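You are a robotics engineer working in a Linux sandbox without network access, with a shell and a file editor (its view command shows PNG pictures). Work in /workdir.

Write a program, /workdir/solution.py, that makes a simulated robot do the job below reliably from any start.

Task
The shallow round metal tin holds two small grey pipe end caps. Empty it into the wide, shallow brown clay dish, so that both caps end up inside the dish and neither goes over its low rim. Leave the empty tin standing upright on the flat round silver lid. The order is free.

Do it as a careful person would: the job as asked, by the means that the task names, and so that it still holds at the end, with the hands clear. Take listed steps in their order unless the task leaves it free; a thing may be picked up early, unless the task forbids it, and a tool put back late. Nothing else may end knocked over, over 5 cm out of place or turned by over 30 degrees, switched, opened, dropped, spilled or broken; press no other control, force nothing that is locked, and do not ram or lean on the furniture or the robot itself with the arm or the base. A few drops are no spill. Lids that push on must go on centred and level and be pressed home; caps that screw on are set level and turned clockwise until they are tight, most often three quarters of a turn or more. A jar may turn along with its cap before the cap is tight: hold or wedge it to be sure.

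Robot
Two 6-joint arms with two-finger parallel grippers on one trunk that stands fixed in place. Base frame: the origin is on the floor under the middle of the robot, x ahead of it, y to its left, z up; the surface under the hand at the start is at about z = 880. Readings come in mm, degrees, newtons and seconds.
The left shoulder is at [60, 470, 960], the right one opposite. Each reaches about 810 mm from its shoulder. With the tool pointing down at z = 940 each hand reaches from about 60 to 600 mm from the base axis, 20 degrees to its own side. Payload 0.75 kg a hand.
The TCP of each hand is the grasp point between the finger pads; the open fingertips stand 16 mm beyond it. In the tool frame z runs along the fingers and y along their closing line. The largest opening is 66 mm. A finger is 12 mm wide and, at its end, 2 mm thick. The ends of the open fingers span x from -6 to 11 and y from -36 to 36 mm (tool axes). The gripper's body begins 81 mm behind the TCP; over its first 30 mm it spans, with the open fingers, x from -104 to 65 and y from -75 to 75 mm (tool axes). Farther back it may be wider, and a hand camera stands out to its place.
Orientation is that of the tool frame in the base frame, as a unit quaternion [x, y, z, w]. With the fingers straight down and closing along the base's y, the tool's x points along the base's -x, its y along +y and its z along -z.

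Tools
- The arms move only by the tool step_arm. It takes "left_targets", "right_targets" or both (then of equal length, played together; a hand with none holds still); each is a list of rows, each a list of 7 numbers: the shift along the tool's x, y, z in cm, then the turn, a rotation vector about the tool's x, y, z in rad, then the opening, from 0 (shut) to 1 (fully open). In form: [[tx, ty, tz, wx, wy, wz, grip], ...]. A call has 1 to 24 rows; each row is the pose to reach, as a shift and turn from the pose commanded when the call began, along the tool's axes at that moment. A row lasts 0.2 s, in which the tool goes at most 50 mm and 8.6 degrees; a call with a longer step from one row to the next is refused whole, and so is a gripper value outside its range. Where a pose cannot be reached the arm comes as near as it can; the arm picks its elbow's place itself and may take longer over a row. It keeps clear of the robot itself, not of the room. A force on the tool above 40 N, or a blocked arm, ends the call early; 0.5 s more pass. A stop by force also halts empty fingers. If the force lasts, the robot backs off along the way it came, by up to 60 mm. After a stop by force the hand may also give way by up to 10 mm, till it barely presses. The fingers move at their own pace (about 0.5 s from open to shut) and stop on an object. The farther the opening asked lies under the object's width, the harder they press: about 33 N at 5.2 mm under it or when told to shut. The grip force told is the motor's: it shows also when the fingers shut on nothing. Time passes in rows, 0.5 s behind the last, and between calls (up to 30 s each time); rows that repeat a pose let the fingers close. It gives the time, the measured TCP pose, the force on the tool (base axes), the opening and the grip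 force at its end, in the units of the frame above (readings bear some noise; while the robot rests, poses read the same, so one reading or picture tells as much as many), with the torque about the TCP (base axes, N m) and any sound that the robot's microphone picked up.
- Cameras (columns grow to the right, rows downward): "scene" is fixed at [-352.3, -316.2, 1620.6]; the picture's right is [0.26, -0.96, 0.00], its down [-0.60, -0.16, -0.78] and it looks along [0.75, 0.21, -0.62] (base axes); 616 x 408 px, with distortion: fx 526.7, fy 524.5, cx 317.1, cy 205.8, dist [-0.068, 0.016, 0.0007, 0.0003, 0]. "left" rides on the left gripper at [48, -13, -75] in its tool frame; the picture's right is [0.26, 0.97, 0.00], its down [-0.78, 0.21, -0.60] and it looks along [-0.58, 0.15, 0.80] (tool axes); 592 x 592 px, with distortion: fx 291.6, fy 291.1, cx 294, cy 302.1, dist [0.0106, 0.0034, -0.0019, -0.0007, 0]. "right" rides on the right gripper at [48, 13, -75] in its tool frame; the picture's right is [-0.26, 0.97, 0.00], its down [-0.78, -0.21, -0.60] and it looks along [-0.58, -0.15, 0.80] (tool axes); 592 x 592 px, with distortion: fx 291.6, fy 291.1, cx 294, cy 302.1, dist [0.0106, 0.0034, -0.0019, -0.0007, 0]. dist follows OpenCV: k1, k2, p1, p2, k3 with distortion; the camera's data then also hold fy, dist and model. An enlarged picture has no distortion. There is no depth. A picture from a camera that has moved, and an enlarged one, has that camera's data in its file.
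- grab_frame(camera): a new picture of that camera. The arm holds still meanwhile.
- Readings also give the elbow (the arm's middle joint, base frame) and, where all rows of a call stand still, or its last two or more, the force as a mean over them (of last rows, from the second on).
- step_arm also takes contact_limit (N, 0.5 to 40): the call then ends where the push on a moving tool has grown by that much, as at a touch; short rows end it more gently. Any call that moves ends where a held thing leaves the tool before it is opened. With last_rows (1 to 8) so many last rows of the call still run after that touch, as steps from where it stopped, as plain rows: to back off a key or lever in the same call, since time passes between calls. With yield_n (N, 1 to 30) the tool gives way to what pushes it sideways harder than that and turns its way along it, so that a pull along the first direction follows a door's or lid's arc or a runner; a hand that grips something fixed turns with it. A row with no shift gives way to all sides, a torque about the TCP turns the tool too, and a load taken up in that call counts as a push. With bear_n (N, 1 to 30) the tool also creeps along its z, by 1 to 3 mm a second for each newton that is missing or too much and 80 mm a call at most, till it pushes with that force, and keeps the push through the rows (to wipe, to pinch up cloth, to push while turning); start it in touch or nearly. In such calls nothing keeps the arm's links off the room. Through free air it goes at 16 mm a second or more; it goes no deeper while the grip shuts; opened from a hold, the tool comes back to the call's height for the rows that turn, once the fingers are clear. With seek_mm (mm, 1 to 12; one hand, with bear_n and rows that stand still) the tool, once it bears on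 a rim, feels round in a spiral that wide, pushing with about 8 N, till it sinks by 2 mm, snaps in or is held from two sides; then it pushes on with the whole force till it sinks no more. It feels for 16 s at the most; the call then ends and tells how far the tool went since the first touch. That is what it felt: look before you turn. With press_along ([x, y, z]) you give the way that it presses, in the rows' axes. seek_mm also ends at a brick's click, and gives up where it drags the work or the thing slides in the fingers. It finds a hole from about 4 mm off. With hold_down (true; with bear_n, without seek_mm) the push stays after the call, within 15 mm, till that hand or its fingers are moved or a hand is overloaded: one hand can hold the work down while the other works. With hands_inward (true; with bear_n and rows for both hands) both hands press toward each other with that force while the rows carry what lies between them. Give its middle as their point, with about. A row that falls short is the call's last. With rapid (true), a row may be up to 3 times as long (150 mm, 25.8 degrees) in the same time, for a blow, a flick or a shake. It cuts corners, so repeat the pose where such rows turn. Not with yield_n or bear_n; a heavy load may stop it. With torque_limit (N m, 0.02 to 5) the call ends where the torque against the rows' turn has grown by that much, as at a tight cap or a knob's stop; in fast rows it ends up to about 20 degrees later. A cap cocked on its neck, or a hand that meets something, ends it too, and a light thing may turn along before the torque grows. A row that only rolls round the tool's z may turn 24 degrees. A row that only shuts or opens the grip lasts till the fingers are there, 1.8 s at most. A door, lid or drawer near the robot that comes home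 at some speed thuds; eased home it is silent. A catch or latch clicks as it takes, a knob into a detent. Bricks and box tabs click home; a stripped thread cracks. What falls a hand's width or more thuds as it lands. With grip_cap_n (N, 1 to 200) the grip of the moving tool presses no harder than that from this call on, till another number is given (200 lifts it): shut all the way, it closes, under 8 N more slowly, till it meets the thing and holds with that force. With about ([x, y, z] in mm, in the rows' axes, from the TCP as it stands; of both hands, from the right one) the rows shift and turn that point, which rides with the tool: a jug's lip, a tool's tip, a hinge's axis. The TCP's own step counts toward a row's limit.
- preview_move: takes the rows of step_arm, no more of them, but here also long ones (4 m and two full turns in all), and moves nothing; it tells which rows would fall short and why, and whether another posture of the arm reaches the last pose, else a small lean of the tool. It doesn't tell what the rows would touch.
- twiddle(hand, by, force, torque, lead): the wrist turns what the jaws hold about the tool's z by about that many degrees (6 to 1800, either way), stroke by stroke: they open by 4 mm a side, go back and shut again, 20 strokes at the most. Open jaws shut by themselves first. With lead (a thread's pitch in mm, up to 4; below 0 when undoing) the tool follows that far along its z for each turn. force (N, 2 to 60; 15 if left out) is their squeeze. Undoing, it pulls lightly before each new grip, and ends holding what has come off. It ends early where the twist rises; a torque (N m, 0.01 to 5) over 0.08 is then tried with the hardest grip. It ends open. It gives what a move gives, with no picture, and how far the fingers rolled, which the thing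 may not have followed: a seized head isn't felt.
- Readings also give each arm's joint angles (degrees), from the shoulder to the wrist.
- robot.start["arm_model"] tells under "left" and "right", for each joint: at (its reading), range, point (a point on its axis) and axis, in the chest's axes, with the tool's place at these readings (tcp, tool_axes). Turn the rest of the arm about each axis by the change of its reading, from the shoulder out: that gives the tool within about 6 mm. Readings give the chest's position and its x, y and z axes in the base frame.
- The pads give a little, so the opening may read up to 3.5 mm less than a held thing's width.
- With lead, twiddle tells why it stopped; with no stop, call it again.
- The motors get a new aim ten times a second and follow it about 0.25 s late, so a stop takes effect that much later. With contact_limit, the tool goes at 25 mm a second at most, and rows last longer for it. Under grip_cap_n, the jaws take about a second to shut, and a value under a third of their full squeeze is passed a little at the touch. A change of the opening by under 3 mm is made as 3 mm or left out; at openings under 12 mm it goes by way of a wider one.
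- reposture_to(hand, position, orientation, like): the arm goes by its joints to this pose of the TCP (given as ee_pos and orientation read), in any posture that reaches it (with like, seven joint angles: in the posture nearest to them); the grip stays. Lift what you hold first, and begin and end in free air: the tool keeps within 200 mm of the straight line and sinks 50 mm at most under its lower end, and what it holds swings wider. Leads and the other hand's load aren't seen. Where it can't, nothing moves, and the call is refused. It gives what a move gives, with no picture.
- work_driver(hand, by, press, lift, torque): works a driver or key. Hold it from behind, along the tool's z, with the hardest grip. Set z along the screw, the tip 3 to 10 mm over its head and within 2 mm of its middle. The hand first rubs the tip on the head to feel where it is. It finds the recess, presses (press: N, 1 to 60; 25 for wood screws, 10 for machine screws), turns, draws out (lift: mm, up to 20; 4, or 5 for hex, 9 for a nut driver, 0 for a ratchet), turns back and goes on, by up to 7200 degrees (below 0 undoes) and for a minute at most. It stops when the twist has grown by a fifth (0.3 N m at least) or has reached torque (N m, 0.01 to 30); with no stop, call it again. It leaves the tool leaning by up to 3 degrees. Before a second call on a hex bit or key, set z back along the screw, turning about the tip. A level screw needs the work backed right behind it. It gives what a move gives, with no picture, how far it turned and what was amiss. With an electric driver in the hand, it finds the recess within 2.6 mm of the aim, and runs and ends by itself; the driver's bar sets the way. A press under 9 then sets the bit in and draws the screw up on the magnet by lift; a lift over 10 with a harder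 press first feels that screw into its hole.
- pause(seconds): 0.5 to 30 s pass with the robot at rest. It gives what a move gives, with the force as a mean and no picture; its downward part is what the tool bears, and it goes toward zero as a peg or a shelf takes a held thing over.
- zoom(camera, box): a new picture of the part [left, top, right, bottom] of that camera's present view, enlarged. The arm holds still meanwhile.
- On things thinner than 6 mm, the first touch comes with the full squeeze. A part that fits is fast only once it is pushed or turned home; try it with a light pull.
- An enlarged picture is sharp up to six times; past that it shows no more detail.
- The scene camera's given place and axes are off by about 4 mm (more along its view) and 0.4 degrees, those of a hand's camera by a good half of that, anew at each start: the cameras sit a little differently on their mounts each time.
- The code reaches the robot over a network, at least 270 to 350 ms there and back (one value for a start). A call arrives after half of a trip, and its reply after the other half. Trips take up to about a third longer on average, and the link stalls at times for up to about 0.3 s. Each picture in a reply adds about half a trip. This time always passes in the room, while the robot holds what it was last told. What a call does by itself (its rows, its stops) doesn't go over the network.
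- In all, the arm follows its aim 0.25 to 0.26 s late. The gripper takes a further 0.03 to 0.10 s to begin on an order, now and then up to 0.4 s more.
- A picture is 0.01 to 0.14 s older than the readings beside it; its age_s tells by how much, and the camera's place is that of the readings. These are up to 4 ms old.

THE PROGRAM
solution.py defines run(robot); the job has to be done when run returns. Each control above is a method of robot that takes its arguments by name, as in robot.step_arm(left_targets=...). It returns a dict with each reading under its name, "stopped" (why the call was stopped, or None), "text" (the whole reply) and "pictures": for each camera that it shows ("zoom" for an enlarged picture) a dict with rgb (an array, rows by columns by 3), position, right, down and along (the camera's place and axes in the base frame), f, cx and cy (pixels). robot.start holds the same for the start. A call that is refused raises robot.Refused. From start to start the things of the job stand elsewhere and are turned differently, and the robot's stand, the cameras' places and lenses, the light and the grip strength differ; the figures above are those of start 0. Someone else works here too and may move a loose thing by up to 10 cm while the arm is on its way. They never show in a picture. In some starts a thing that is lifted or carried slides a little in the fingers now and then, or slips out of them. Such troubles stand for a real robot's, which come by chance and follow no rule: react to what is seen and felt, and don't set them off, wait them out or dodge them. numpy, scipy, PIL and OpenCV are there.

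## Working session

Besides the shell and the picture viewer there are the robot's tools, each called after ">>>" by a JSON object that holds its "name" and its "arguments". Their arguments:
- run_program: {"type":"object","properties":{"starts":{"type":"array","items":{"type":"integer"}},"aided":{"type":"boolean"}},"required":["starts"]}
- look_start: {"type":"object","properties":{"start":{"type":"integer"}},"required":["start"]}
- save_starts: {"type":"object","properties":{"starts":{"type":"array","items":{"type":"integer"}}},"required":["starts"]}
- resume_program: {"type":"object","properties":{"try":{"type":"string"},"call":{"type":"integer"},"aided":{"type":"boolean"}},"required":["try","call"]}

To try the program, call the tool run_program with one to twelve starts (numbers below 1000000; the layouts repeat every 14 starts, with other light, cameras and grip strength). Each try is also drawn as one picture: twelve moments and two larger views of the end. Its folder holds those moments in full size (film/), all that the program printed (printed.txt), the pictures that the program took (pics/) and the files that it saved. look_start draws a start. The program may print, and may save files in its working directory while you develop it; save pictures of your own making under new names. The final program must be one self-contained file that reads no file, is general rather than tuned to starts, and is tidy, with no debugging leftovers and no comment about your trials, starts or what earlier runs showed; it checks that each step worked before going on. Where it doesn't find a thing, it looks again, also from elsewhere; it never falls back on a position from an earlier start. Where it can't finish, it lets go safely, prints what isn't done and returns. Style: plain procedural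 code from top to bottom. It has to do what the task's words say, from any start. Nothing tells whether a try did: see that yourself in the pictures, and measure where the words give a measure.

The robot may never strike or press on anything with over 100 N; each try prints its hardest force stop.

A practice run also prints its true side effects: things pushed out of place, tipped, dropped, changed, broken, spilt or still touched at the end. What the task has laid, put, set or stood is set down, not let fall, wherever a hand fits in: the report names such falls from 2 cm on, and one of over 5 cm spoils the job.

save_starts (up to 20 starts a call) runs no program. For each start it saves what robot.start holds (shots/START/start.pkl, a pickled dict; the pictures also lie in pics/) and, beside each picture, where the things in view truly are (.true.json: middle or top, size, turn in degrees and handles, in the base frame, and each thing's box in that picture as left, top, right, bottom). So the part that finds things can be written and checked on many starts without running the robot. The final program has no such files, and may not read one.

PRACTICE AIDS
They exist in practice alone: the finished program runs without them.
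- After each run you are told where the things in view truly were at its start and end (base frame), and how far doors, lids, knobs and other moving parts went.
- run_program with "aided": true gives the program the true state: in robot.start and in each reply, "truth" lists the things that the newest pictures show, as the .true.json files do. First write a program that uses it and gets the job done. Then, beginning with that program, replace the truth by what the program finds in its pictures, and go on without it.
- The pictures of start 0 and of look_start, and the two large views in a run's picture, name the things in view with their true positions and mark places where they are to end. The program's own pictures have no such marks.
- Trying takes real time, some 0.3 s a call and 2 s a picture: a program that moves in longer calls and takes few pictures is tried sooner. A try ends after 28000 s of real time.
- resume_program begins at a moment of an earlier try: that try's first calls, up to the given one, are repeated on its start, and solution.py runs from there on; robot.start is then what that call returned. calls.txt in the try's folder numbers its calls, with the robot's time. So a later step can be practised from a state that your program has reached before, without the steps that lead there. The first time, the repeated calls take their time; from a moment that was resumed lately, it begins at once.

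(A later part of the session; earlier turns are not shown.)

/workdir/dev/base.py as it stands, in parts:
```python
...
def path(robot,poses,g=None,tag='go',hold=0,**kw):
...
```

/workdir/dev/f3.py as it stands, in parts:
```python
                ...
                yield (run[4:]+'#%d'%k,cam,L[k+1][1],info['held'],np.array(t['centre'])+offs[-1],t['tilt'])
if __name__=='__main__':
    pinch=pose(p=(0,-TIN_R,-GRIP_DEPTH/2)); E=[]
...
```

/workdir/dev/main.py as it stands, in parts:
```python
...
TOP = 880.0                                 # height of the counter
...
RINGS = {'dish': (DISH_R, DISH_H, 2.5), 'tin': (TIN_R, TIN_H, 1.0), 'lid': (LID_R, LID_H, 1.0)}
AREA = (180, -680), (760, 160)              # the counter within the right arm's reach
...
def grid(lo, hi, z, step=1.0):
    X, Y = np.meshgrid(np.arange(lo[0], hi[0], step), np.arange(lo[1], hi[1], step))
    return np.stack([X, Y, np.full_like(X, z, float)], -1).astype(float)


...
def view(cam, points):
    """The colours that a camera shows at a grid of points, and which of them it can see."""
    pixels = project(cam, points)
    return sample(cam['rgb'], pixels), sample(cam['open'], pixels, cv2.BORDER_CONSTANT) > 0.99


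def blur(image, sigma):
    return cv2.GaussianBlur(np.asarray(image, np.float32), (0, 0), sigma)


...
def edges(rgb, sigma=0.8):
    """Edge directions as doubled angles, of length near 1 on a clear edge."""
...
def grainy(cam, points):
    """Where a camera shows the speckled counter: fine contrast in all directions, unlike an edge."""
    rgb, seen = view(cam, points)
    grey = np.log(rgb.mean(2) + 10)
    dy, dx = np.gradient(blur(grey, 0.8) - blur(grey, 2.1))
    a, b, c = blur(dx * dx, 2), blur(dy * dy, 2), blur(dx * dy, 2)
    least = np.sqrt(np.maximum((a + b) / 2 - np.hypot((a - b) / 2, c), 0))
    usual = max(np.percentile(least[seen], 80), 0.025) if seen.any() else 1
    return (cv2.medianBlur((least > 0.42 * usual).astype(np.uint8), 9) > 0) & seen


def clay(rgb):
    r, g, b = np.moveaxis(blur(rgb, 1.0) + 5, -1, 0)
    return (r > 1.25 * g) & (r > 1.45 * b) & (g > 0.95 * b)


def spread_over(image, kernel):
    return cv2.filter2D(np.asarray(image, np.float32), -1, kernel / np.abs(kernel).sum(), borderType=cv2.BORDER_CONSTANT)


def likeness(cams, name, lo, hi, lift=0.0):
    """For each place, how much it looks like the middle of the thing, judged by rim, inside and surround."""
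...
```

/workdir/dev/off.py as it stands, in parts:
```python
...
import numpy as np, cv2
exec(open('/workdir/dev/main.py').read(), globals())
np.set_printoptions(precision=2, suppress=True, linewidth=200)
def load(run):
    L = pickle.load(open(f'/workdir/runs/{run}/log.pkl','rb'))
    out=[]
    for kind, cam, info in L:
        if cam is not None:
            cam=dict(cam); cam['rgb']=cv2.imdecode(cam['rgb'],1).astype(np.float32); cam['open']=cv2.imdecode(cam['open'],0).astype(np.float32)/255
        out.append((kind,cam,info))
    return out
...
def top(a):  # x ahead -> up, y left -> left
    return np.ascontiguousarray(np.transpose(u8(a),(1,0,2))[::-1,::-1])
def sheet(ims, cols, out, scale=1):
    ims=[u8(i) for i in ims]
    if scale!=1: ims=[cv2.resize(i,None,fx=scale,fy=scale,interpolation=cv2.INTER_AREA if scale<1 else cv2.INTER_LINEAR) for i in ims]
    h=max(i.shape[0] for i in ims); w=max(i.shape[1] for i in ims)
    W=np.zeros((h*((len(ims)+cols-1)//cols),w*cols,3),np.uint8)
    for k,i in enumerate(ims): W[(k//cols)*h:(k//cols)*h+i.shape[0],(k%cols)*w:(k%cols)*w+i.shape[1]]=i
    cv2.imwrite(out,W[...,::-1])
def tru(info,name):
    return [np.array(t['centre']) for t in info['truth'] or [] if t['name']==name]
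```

>>> {"name": "resume_program", "arguments": {"try": "008_start38", "call": 18, "aided": true}}

```text
start 38: the program ran to its end; ended at 50 s after 14 calls; force stops 0; side effects: pad tin is still touched; picture: runs/010_start38/film.png
truly, at the start (base frame, mm): pipe end cap middle [460.0, -150.0, 893.0], turned -90.0 degrees; clay dish middle [460.0, -310.0, 898.0], turned -90.0 degrees; pipe end cap middle [460.0, -190.0, 893.0], turned -90.0 degrees; pad tin middle [460.0, -170.0, 895.0], turned -90.0 degrees; tin lid middle [452.0, -45.0, 882.0], turned -179.0 degrees; forty millimetre deck screw middle [318.0, -361.0, 883.0], turned -60.0 degrees; forty millimetre deck screw middle [366.0, -343.0, 883.0], turned -20.0 degrees; tap spout middle [632.0, 569.0, 976.0], turned to -40.0 degrees (shut -60.0, open 60.0); motor oil can middle [455.0, -515.0, 1047.0], turned -94.0 degrees; forty millimetre deck screw middle [312.0, -85.0, 883.0], turned -72.0 degrees; forty millimetre deck screw middle [355.0, -80.0, 883.0], turned -5.0 degrees; rusty nipple middle [559.0, -204.0, 894.0], turned -102.0 degrees; tap lever middle [726.0, 472.0, 998.0], turned to -0.0 degrees (shut 0.0, open 30.0); duct tape middle [336.0, -7.0, 905.0], turned -90.0 degrees; pole clamp middle [553.0, -55.0, 1059.0], turned -90.0 degrees; coffee maker stop button middle [671.0, -230.0, 1112.0], slid to -0.0 (shut 0.0, open 4.0)
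truly, at the end (base frame, mm): pipe end cap middle [457.0, -148.0, 950.0], turned -86.0 degrees; clay dish middle [460.0, -310.0, 898.0], turned -90.0 degrees; pipe end cap middle [459.0, -189.0, 949.0], turned -84.0 degrees; pad tin middle [456.0, -169.0, 952.0], turned -86.0 degrees; tin lid middle [452.0, -45.0, 882.0], turned -179.0 degrees; rusty nipple middle [559.0, -204.0, 894.0], turned -102.0 degrees; forty millimetre deck screw middle [355.0, -80.0, 883.0], turned -5.0 degrees; forty millimetre deck screw middle [366.0, -343.0, 883.0], turned -20.0 degrees; forty millimetre deck screw middle [312.0, -85.0, 883.0], turned -72.0 degrees; old pipe middle [614.0, -188.0, 892.0], turned -89.0 degrees; corroded flat bar middle [621.0, -190.0, 912.0], turned -102.0 degrees; forty millimetre deck screw middle [318.0, -361.0, 883.0], turned -60.0 degrees; pole clamp middle [553.0, -55.0, 1059.0], turned -90.0 degrees; corroded pipe middle [641.0, -195.0, 891.0], turned -89.0 degrees; duct tape middle [336.0, -7.0, 905.0], turned -90.0 degrees; black hose middle [638.0, -345.0, 913.0]
truly, parts that move: tap spout turns from -60 (shut) to 60 (open) degrees: -40 at the start, -40 to -40 on the way, -40 at the end; tap lever turns from 0 (shut) to 30 (open) degrees: -0 at the start, -0 to -0 on the way, -0 at the end; coffee maker stop button slides from 0 (shut) to 4 (open) mm: -0 at the start, -0 to -0 on the way, -0 at the end; brew button slides from 0 (shut) to 4 (open) mm: -0 at the start, -0 to -0 on the way, -0 at the end
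shut t31.2 op4.6 F10 458,-148,895/2 460,-189,894/2 457,-169,897/2
lift t33.7 op4.6 F10 455,-151,925/1 457,-192,926/1 454,-172,928/1
wait t36.0 op4.6 F10 455,-151,927/1 457,-192,927/1 455,-172,929/1
up t39.5 op4.6 F10 456,-149,977/1 458,-190,978/1 456,-170,980/1
down t42.9 op4.6 F10 457,-148,950/2 459,-189,949/2 456,-169,952/2
up t46.4 op4.6 F10 456,-149,976/1 458,-190,977/1 456,-170,978/1
down t49.9 op4.6 F10 457,-148,951/2 459,-189,950/2 456,-169,952/2
```

```bash
cd /workdir
cd dev && cat > d1.py <<'EOF'
from off import *
import time
NAMES={'tin':'pad tin','lid':'tin lid','dish':'clay dish'}
runs=sorted(os.path.basename(os.path.dirname(p)) for p in glob.glob('/workdir/runs/00[678]*/log.pkl'))
if len(sys.argv)>1: runs=sys.argv[1:]
for run in runs:
    L=load(run); row=[]
    cam,info=L[0][1:]
    for name in RINGS:
        c=tru(L[1][2],NAMES[name]) or tru(info,NAMES[name])
        G,s=likeness([cam],name,*AREA); d=norm(G[...,:2]-c[0][:2],axis=-1)
        s2=np.where(d>25,s,0); j=np.unravel_index(s2.argmax(),s.shape)
        row.append('%s %.2f/%.2f@%s'%(name,s[d<20].max(),s2.max(),(G[j][:2]-tru(info,'clay dish')[0][:2]).astype(int).tolist()))
    print(run,' | '.join(row))
EOF
python3 d1.py
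```

```text
006_start1 dish 0.72/0.25@[-14, 21] | tin 0.86/0.59@[-130, 288] | lid 0.50/0.66@[-123, 259]
006_start10 dish 0.83/0.34@[10, -23] | tin 0.86/0.49@[-141, 317] | lid 0.56/0.68@[-1, 142]
006_start4 dish 0.74/0.29@[1, 25] | tin 0.84/0.44@[-11, 163] | lid 0.51/0.41@[-114, 275]
006_start7 dish 0.22/0.07@[-14, -21] | tin 0.88/0.62@[-139, 312] | lid 0.54/0.65@[-149, 344]
007_start14 dish 0.33/0.19@[-3, 41] | tin 0.60/0.48@[-106, 327] | lid 0.53/0.46@[-81, 346]
007_start15 dish 0.66/0.62@[-1, -25] | tin 0.88/0.42@[-269, -321] | lid 0.69/0.60@[-1, 118]
007_start16 dish 0.82/0.31@[-18, 18] | tin 0.90/0.35@[118, 245] | lid 0.84/0.64@[7, 150]
007_start17 dish 0.55/0.21@[-7, 35] | tin 0.85/0.50@[-127, 320] | lid 0.33/0.65@[-35, 160]
007_start19 dish 0.74/0.40@[-14, -21] | tin 0.82/0.36@[-110, 303] | lid 0.31/0.42@[-73, 314]
007_start20 dish 0.26/0.09@[-16, -20] | tin 0.87/0.36@[-130, 321] | lid 0.50/0.52@[-81, 148]
007_start22 dish 0.84/0.34@[-10, -23] | tin 0.91/0.37@[-24, 295] | lid 0.55/0.75@[1, 143]
007_start23 dish 0.67/0.31@[19, 17] | tin 0.90/0.51@[-140, 322] | lid 0.55/0.63@[-27, 152]
008_start15 dish 0.66/0.62@[-1, -25] | tin 0.88/0.40@[-269, -323] | lid 0.69/0.60@[-1, 118]
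008_start16 dish 0.81/0.31@[-19, 17] | tin 0.91/0.35@[-15, 233] | lid 0.86/0.65@[7, 150]
008_start23 dish 0.67/0.32@[18, 18] | tin 0.90/0.52@[-140, 321] | lid 0.58/0.62@[-30, 152]
008_start25 dish 0.71/0.32@[-8, 24] | tin 0.80/0.72@[-145, 281] | lid 0.65/0.60@[-151, 245]
008_start26 dish 0.60/0.27@[-12, 22] | tin 0.53/0.42@[-36, 277] | lid 0.92/0.42@[-80, 344]
008_start27 dish 0.75/0.39@[8, 24] | tin 0.89/0.60@[4, 169] | lid 0.57/0.56@[154, -65]
008_start35 dish 0.85/0.40@[12, -22] | tin 0.87/0.35@[39, 370] | lid 0.52/0.70@[1, 138]
008_start38 dish 0.68/0.38@[-14, -21] | tin 0.88/0.47@[-4, 115] | lid 0.55/0.66@[-10, 140]
008_start40 dish 0.69/0.24@[-10, -23] | tin 0.82/0.63@[234, -252] | lid 0.50/0.61@[249, -313]
008_start43 dish 0.42/0.26@[-237, 53] | tin 0.88/0.43@[-136, 284] | lid 0.64/0.65@[71, -80]
```

```bash
cd /workdir/dev && cat > v6.py <<'EOF'
from off import *
ims=[]
for run in ('007_start14','007_start17','007_start19','007_start20','008_start25','008_start40','008_start43','006_start7'):
    L=load(run); cam=L[0][1]; D=tru(L[0][2],'clay dish')[0]
    G=grid(D[:2]+(-190,-100),D[:2]+(130,370),TOP+4)
    rgb,seen=view(cam,G); im=rgb*seen[...,None]*1.2
    g=grainy(cam,G); im[cv2.morphologyEx(g.astype(np.uint8),cv2.MORPH_GRADIENT,np.ones((2,2)))>0]=(0,255,0)
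    ims.append(top(im))
sheet(ims,4,'/tmp/a.png')
EOF
python3 v6.py
```

```text
(no output)
```

View /tmp/a.png

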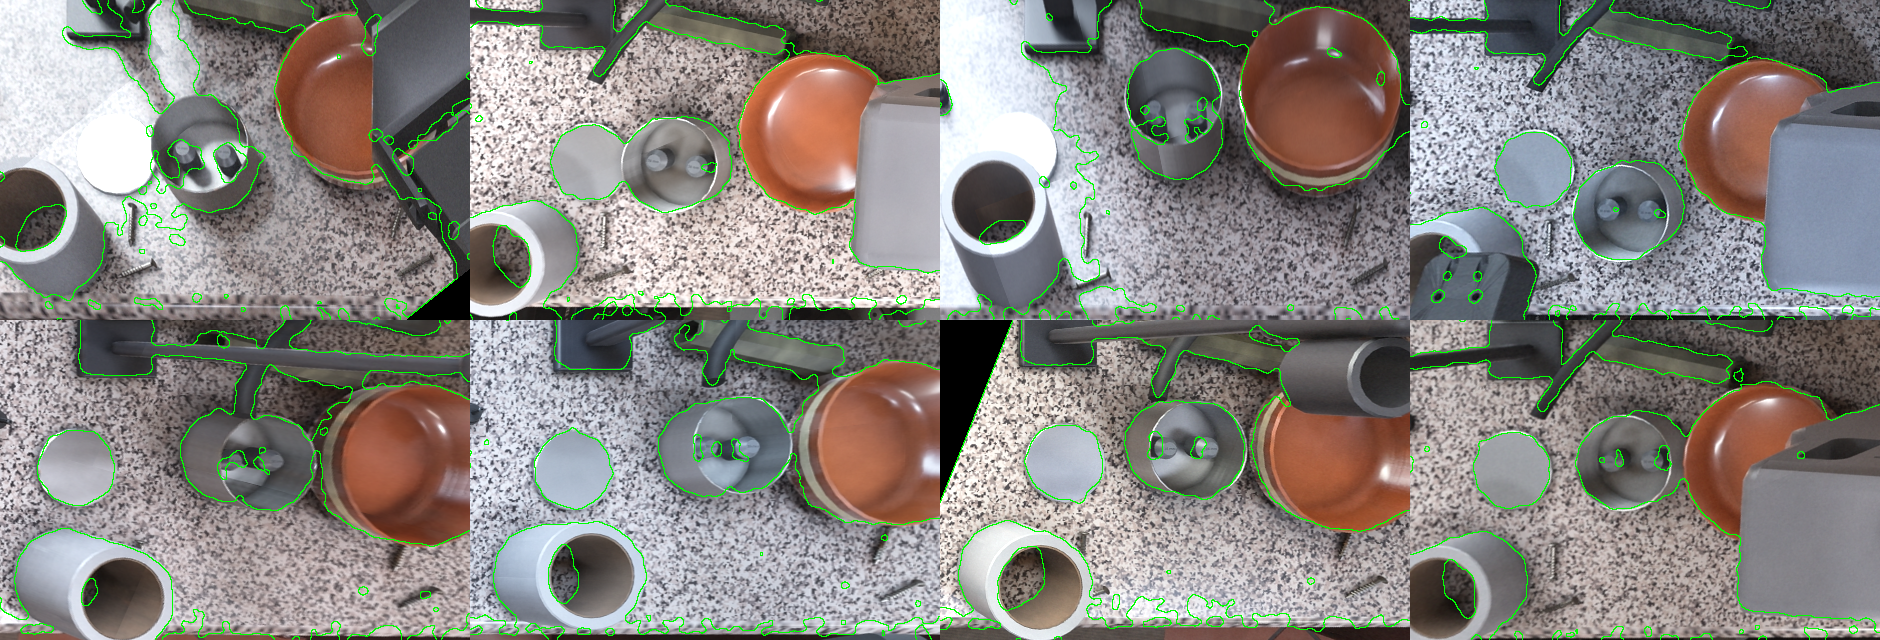

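```bash
cd /workdir && python3 - <<'EOF'
s=open('dev/main.py').read()
def rep(a,b,new):
    global s
    i=s.index(a); j=s.index(b,i); s=s[:i]+new+s[j:]
s=s.replace("""    usual = max(np.percentile(least[seen], 80), 0.025) if seen.any() else 1
""","""    least *= np.interp(blur(rgb.mean(2), 3), [160, 210, 245], [1, 1.8, 5])     # glare washes it out
    usual = max(np.percentile(least[seen], 80), 0.025) if seen.any() else 1
""")
open('dev/main.py','w').write(s)
EOF
cd dev && cat > d2.py <<'EOF'
from off import *
from scipy.ndimage import maximum_filter
NAMES={'tin':'pad tin','lid':'tin lid','dish':'clay dish'}
def feats(cam,name,lo,hi):
    radius,height,width=RINGS[name]; edge=int(radius)+16
    G=grid(np.subtract(lo,edge),np.add(hi,edge),TOP+height)
    y,x=np.mgrid[-edge:edge+1,-edge:edge+1]; r,d=np.hypot(x,y),2*np.arctan2(y,x)
    rim=np.exp(-.5*((r-radius)/width)**2); inside=1.0*(r<radius-4); around=1.0*(np.abs(r-radius-7)<4)
    rgb,seen=view(cam,G); field=edges(rgb)*seen[...,None]; counter=grainy(cam,G)
    g=blur(np.log(rgb.mean(2)+10),1.5); warm=blur(np.log((rgb[...,0]+10)/(rgb[...,2]+10)),1.5)
    warm-=np.median(warm[counter]) if counter.any() else 0
    ref=np.median(g[counter]) if counter.any() else 5
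    ring=sum(spread_over(field[...,k],rim*w)*np.abs(rim*w).sum()/rim.sum() for k,w in enumerate((np.cos(d),np.sin(d))))
    vr,vi,va=[spread_over(seen,k) for k in (rim,inside,around)]
    m=lambda a,k,v: spread_over(a*seen,k)/np.maximum(v,.02)
    mean=m(g,inside,vi); sd=np.sqrt(np.maximum(m(g*g,inside,vi)-mean**2,0))
    F=np.dstack([ring/np.maximum(vr,.4),vr,m(counter,inside,vi),m(counter,around,va),sd,mean-ref,m(warm>.12,inside,vi),m(clay(rgb),inside,vi),m(clay(rgb),around,va)])
    return G[edge:-edge,edge:-edge],F[edge:-edge,edge:-edge]
if __name__=='__main__':
    runs=sorted(os.path.basename(os.path.dirname(p)) for p in glob.glob('/workdir/runs/00[678]*/log.pkl'))
    out={n:[] for n in RINGS}
    for run in runs:
        L=load(run)
        if len(L)<6: continue
        for k in (0,2,3,5):
            cam=L[k][1]
            for name in RINGS:
                c=(tru(L[3][2],NAMES[name]) or tru(L[0][2],NAMES[name]))[0]
                G,F=feats(cam,name,*AREA); s=F[...,0]*(1-F[...,2]); d=norm(G[...,:2]-c[:2],axis=-1)
                j=np.unravel_index(np.where(d<17,s,-1).argmax(),s.shape); out[name].append((1,run,k,G[j],F[j]))
                for j in zip(*np.nonzero((s==maximum_filter(s,15))&(s>.22)&(d>35))): out[name].append((0,run,k,G[j],F[j]))
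    pickle.dump(out,open('/tmp/feats.pkl','wb'))
    print('ring vis grainIn grainOut sd bright warm clayIn clayOut')
    for name,rows in out.items():
        T=np.array([r[4] for r in rows if r[0] and r[4][1]>.35]); N=np.array([r[4] for r in rows if not r[0] and r[4][0]>.35])
        print(name,len(T),len(N))
        for p in (2,10,50,90,98): print('  T',p,np.percentile(T,p,axis=0),'  N',np.percentile(N,p,axis=0))
EOF
time python3 d2.py
```

```text
bash:  3370 Killed                     python3 d2.py

real	0m43.924s
user	0m37.466s
sys	0m4.683s
```

```bash
cd /workdir/dev && sed -i 's/G\[j\],F\[j\]/G[j].copy(),F[j].copy()/g' d2.py && time python3 d2.py; free -m | head -2
```

```text
ring vis grainIn grainOut sd bright warm clayIn clayOut
dish 59 167
  T 2 [ 0.4   0.4  -0.    0.33  0.12 -0.38  0.65  0.55  0.01]   N [ 0.35  0.24  0.01  0.    0.13 -1.26 -0.   -0.   -0.  ]
  T 10 [ 0.6   0.48  0.    0.5   0.13 -0.35  0.91  0.8   0.03]   N [ 0.36  0.27  0.04  0.06  0.2  -1.15 -0.   -0.   -0.  ]
  T 50 [ 0.77  0.78  0.    0.89  0.18 -0.26  0.97  0.92  0.07]   N [ 0.39  0.4   0.16  0.24  0.33 -0.58  0.   -0.    0.  ]
  T 90 [ 0.82  1.    0.01  0.96  0.22 -0.18  0.99  0.96  0.2 ]   N [ 0.51  0.62  0.32  0.4   0.52 -0.18  0.4   0.01  0.22]
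  T 98 [ 0.83  1.    0.06  0.98  0.24 -0.05  1.    0.98  0.29]   N [0.58 0.78 0.41 0.61 0.57 0.03 0.9  0.85 0.49]
tin 76 968
  T 2 [ 0.7   0.69  0.    0.63  0.15 -0.34 -0.   -0.   -0.  ]   N [ 0.35  0.21 -0.   -0.    0.03 -1.4  -0.   -0.   -0.  ]
  T 10 [ 0.73  0.7   0.    0.71  0.16 -0.3  -0.   -0.   -0.  ]   N [ 0.36  0.31 -0.    0.    0.06 -1.09 -0.   -0.   -0.  ]
  T 50 [ 0.81  1.    0.08  0.95  0.22 -0.19  0.   -0.   -0.  ]   N [ 0.41  0.57  0.04  0.18  0.23 -0.4   0.    0.    0.  ]
  T 90 [ 0.87  1.    0.19  1.    0.3  -0.08  0.    0.    0.  ]   N [ 0.61  1.    0.34  0.52  0.43 -0.04  1.    1.    0.77]
  T 98 [ 0.9   1.    0.37  1.    0.39 -0.02  0.03  0.    0.  ]   N [0.79 1.   0.51 1.   0.57 0.54 1.   1.   0.93]
lid 45 976
  T 2 [ 0.46  0.36 -0.    0.32  0.    0.01 -0.   -0.   -0.  ]   N [ 0.35  0.23 -0.   -0.    0.03 -1.39 -0.   -0.   -0.  ]
  T 10 [ 0.5   0.4   0.    0.86  0.01  0.12 -0.   -0.   -0.  ]   N [ 0.36  0.32  0.    0.    0.07 -1.15 -0.   -0.   -0.  ]
  T 50 [ 0.75  0.62  0.    1.    0.05  0.35  0.   -0.   -0.  ]   N [ 0.41  0.64  0.06  0.17  0.24 -0.45  0.    0.    0.  ]
  T 90 [0.87 1.   0.05 1.   0.11 0.73 0.   0.   0.  ]   N [ 0.63  1.    0.36  0.51  0.45 -0.06  0.74  0.13  0.3 ]
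  T 98 [0.93 1.   0.11 1.   0.51 0.94 0.   0.   0.  ]   N [0.82 1.   0.49 0.69 0.58 0.41 1.   1.   0.95]
               total        used        free      shared  buff/cache   available
Mem:            3984         321        3375          13         505        3662
real	2m48.493s
user	2m49.165s
sys	0m2.598s
```

```bash
cd /workdir/dev && cat > d3.py <<'EOF'
from off import *
out=pickle.load(open('/tmp/feats.pkl','rb'))
def ramp(x,a,b): return np.clip((x-a)/(b-a),0,1)
def score(name,F):
    ring,vis,gi,go,sd,br,warm,ci,co=F
    if name=='dish': return ring*ramp(ci,.2,.6)*ramp(co,.8,.4)
    base=ring*ramp(go+co,-.1,.7)*ramp(warm,.3,.08)
    if name=='tin': return base*ramp(gi,.7,.35)*ramp(sd,.05,.12)
    return base*ramp(gi,.3,.12)*ramp(sd,.22,.12)*ramp(br,-.3,0)
for name,rows in out.items():
    T=sorted([(score(name,r[4]),r[1],r[2],r[4]) for r in rows if r[0] and r[4][1]>.3],key=lambda x:x[0])
    N=sorted([(score(name,r[4]),r[1],r[2],r[3],r[4]) for r in rows if not r[0]],key=lambda x:-x[0])
    print(name,len(T))
    for t in T[:7]: print('  T %.2f'%t[0],*t[1:])
    for t in N[:7]: print('  N %.2f'%t[0],*t[1:])
EOF
python3 d3.py
```

```text
dish 66
  T 0.31 006_start7 0 [ 0.4   1.    0.    0.54  0.23 -0.03  0.55  0.51  0.08]
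  T 0.38 007_start20 0 [ 0.45  1.    0.    0.66  0.22 -0.06  0.65  0.54  0.01]
  T 0.40 007_start14 0 [ 0.4   1.    0.07  0.62  0.19 -0.2   0.64  0.62  0.07]
  T 0.42 008_start43 0 [ 0.42  1.   -0.    0.33  0.24 -0.32  0.79  0.74  0.19]
  T 0.55 007_start17 0 [ 0.55  1.    0.01  0.72  0.2  -0.19  0.82  0.77  0.02]
  T 0.59 008_start15 0 [ 0.59  1.    0.    0.67  0.18 -0.29  0.97  0.93  0.18]
  T 0.60 008_start26 0 [ 0.6   1.    0.12  0.94  0.22 -0.25  0.91  0.84  0.02]
  N 0.37 007_start14 3 [ 386. -271.  917.] [ 0.37  0.45  0.17  0.54  0.13 -0.2   0.86  0.83  0.32]
  N 0.36 008_start25 2 [ 425. -365.  917.] [ 0.42  0.67  0.11  0.53  0.14 -0.17  0.92  0.88  0.46]
  N 0.36 006_start7 5 [ 425. -304.  917.] [ 0.55  0.38  0.07  0.5   0.19 -0.2   0.92  0.89  0.54]
  N 0.33 008_start23 3 [ 480. -280.  917.] [ 0.33  0.4   0.14  0.49  0.2  -0.34  0.88  0.85  0.35]
  N 0.32 006_start1 2 [ 270. -608.  917.] [ 0.33  0.33  0.02  0.25  0.11 -1.12  1.    0.59  0.37]
  N 0.31 007_start19 0 [ 423. -379.  917.] [ 0.31  1.    0.18  0.54  0.22 -0.27  0.91  0.77  0.3 ]
  N 0.31 006_start1 5 [ 524. -291.  917.] [ 0.31  0.62  0.24  0.62  0.2  -0.2   0.8   0.76  0.25]
tin 76
  T 0.19 006_start1 2 [ 0.7   1.    0.07  0.12  0.21 -0.05 -0.   -0.    0.  ]
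  T 0.63 008_start26 0 [ 0.77  1.    0.42  0.78  0.43 -0.06 -0.   -0.   -0.  ]
  T 0.67 007_start17 3 [ 0.67  1.    0.01  0.96  0.16 -0.15  0.   -0.    0.  ]
  T 0.69 007_start14 0 [ 0.87  1.    0.41  0.65  0.35 -0.01 -0.   -0.    0.  ]
  T 0.70 007_start17 5 [ 0.7   0.7   0.06  0.97  0.22 -0.2  -0.   -0.   -0.  ]
  T 0.72 006_start10 5 [ 0.72  0.7   0.11  0.99  0.29 -0.12 -0.   -0.    0.  ]
  T 0.72 008_start38 2 [ 0.72  0.9   0.13  0.77  0.19 -0.12 -0.   -0.   -0.  ]
  N 0.57 007_start19 2 [ 226. -190.  910.] [ 0.57  0.32  0.34  0.7   0.28 -1.04  0.    0.    0.1 ]
  N 0.50 008_start40 0 [ 694. -562.  910.] [ 0.79  1.   -0.    0.41  0.37 -0.86  0.    0.    0.  ]
  N 0.49 006_start1 5 [548. -85. 910.] [0.49 0.36 0.1  0.93 0.13 0.43 0.   0.   0.  ]
  N 0.48 007_start17 3 [486. -66. 910.] [ 0.48  0.51  0.17  0.79  0.14  0.42  0.    0.   -0.  ]
  N 0.48 006_start7 3 [449. -52. 910.] [ 0.48  0.36  0.16  1.    0.13  0.41  0.   -0.   -0.  ]
  N 0.47 007_start17 2 [ 212. -122.  910.] [ 0.6   0.43  0.31  0.32  0.38 -1.07 -0.   -0.    0.22]
  N 0.46 006_start1 3 [539. -67. 910.] [0.46 0.53 0.26 1.   0.13 0.33 0.   0.   0.  ]
lid 48
  T 0.00 007_start19 0 [0.48 1.   0.04 0.36 0.49 0.58 0.   0.   0.  ]
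  T 0.00 007_start20 3 [ 0.67  0.61  0.27  1.    0.26  0.35 -0.    0.    0.  ]
  T 0.00 007_start22 3 [ 0.56  0.4   0.    0.89  0.61 -0.29  0.    0.   -0.  ]
  T 0.00 008_start16 3 [ 0.64  0.76  0.01  0.97  0.31  0.37  0.   -0.   -0.  ]
  T 0.21 006_start1 2 [ 0.87  0.39 -0.    0.09  0.01  0.81  0.   -0.   -0.  ]
  T 0.33 007_start17 0 [ 0.33  1.    0.    0.84  0.03  0.05  0.   -0.    0.  ]
  T 0.50 006_start1 0 [ 0.5   1.    0.    1.    0.03  0.17 -0.    0.    0.  ]
  N 0.43 007_start14 2 [529. -43. 884.] [ 0.44  0.31  0.01  0.69  0.1   0.25 -0.   -0.   -0.  ]
  N 0.38 006_start1 2 [ 398. -407.  884.] [0.38 0.23 0.07 0.53 0.08 0.44 0.   0.   0.27]
  N 0.35 007_start14 0 [ 522. -535.  884.] [ 0.38  0.47  0.    0.64  0.08  0.01 -0.    0.    0.  ]
  N 0.35 007_start22 2 [415. 135. 884.] [ 0.39  0.32  0.    0.61  0.09  0.59  0.01  0.   -0.  ]
  N 0.34 007_start14 3 [474. 146. 884.] [0.34 0.18 0.   0.89 0.06 0.39 0.06 0.   0.  ]
  N 0.30 008_start25 2 [380.  80. 884.] [ 0.38  0.25  0.01  1.    0.14  0.5   0.09 -0.   -0.  ]
  N 0.29 007_start17 2 [428. 138. 884.] [ 0.4   0.28  0.06  0.99  0.15  0.44  0.   -0.   -0.  ]
```

```bash
cd /workdir/dev
cat > v7.py <<'EOF'
from off import *
runs=sorted(os.path.basename(os.path.dirname(p)) for p in glob.glob('/workdir/runs/00[678]*/log.pkl'))
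ims=[]
for run in runs:
    L=load(run)
    if len(L)<16 or L[-1][0]!='scene' or L[-2][0]!='look': continue
    cam,info=L[-2][1:]; D=info['at']['dish']
    G=grid(D[:2]-85,D[:2]+85,TOP+16)
    rgb,seen=view(cam,G)
    r,g,b=np.moveaxis(blur(rgb,1.0)+5,-1,0)
    m=(r<1.2*b)&seen&(norm(G[...,:2]-D[:2],axis=-1)<66)
    im=rgb*seen[...,None]*1.3; im[cv2.morphologyEx(m.astype(np.uint8),cv2.MORPH_GRADIENT,np.ones((2,2)))>0]=(0,255,0)
    n,lab,st,_=cv2.connectedComponentsWithStats(m.astype(np.uint8))
    floor=np.median(r[clay(rgb)&seen])
    print(run,[(int(st[k,4]),round(float(np.median(g[lab==k])/floor),2)) for k in range(1,n) if st[k,4]>20])
    ims.append(top(im))
sheet(ims,8,'/tmp/a.png',1.3)
EOF
python3 v7.py
```

```text
006_start4 [(39, 0.55), (84, 0.64), (367, 0.53), (388, 0.82), (35, 1.06), (152, 1.22)]
007_start14 [(834, 0.55), (126, 1.25)]
007_start17 [(333, 0.54), (332, 0.8), (72, 1.37)]
007_start19 [(762, 0.74), (102, 1.17)]
007_start20 [(540, 0.64), (103, 1.01), (408, 0.7), (251, 1.15)]
007_start22 [(167, 0.71), (359, 0.81), (30, 1.14), (110, 1.19)]
008_start15 [(850, 0.54), (103, 1.2)]
008_start16 [(390, 0.7), (423, 0.82), (120, 1.15)]
008_start23 [(145, 0.64), (419, 0.54), (60, 1.39)]
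008_start25 [(726, 0.63), (109, 1.33)]
008_start26 [(412, 0.72), (28, 1.14), (335, 0.92), (107, 1.23)]
008_start27 [(1107, 0.63), (60, 1.14), (115, 1.18)]
008_start35 [(30, 0.79), (787, 0.65), (44, 1.1), (137, 1.19)]
008_start38 [(28, 1.09), (120, 1.29), (351, 0.83)]
008_start40 [(323, 0.96), (34, 1.07), (397, 0.67), (448, 0.6), (168, 1.19)]
008_start43 [(364, 0.54), (336, 0.49), (92, 1.18)]
```

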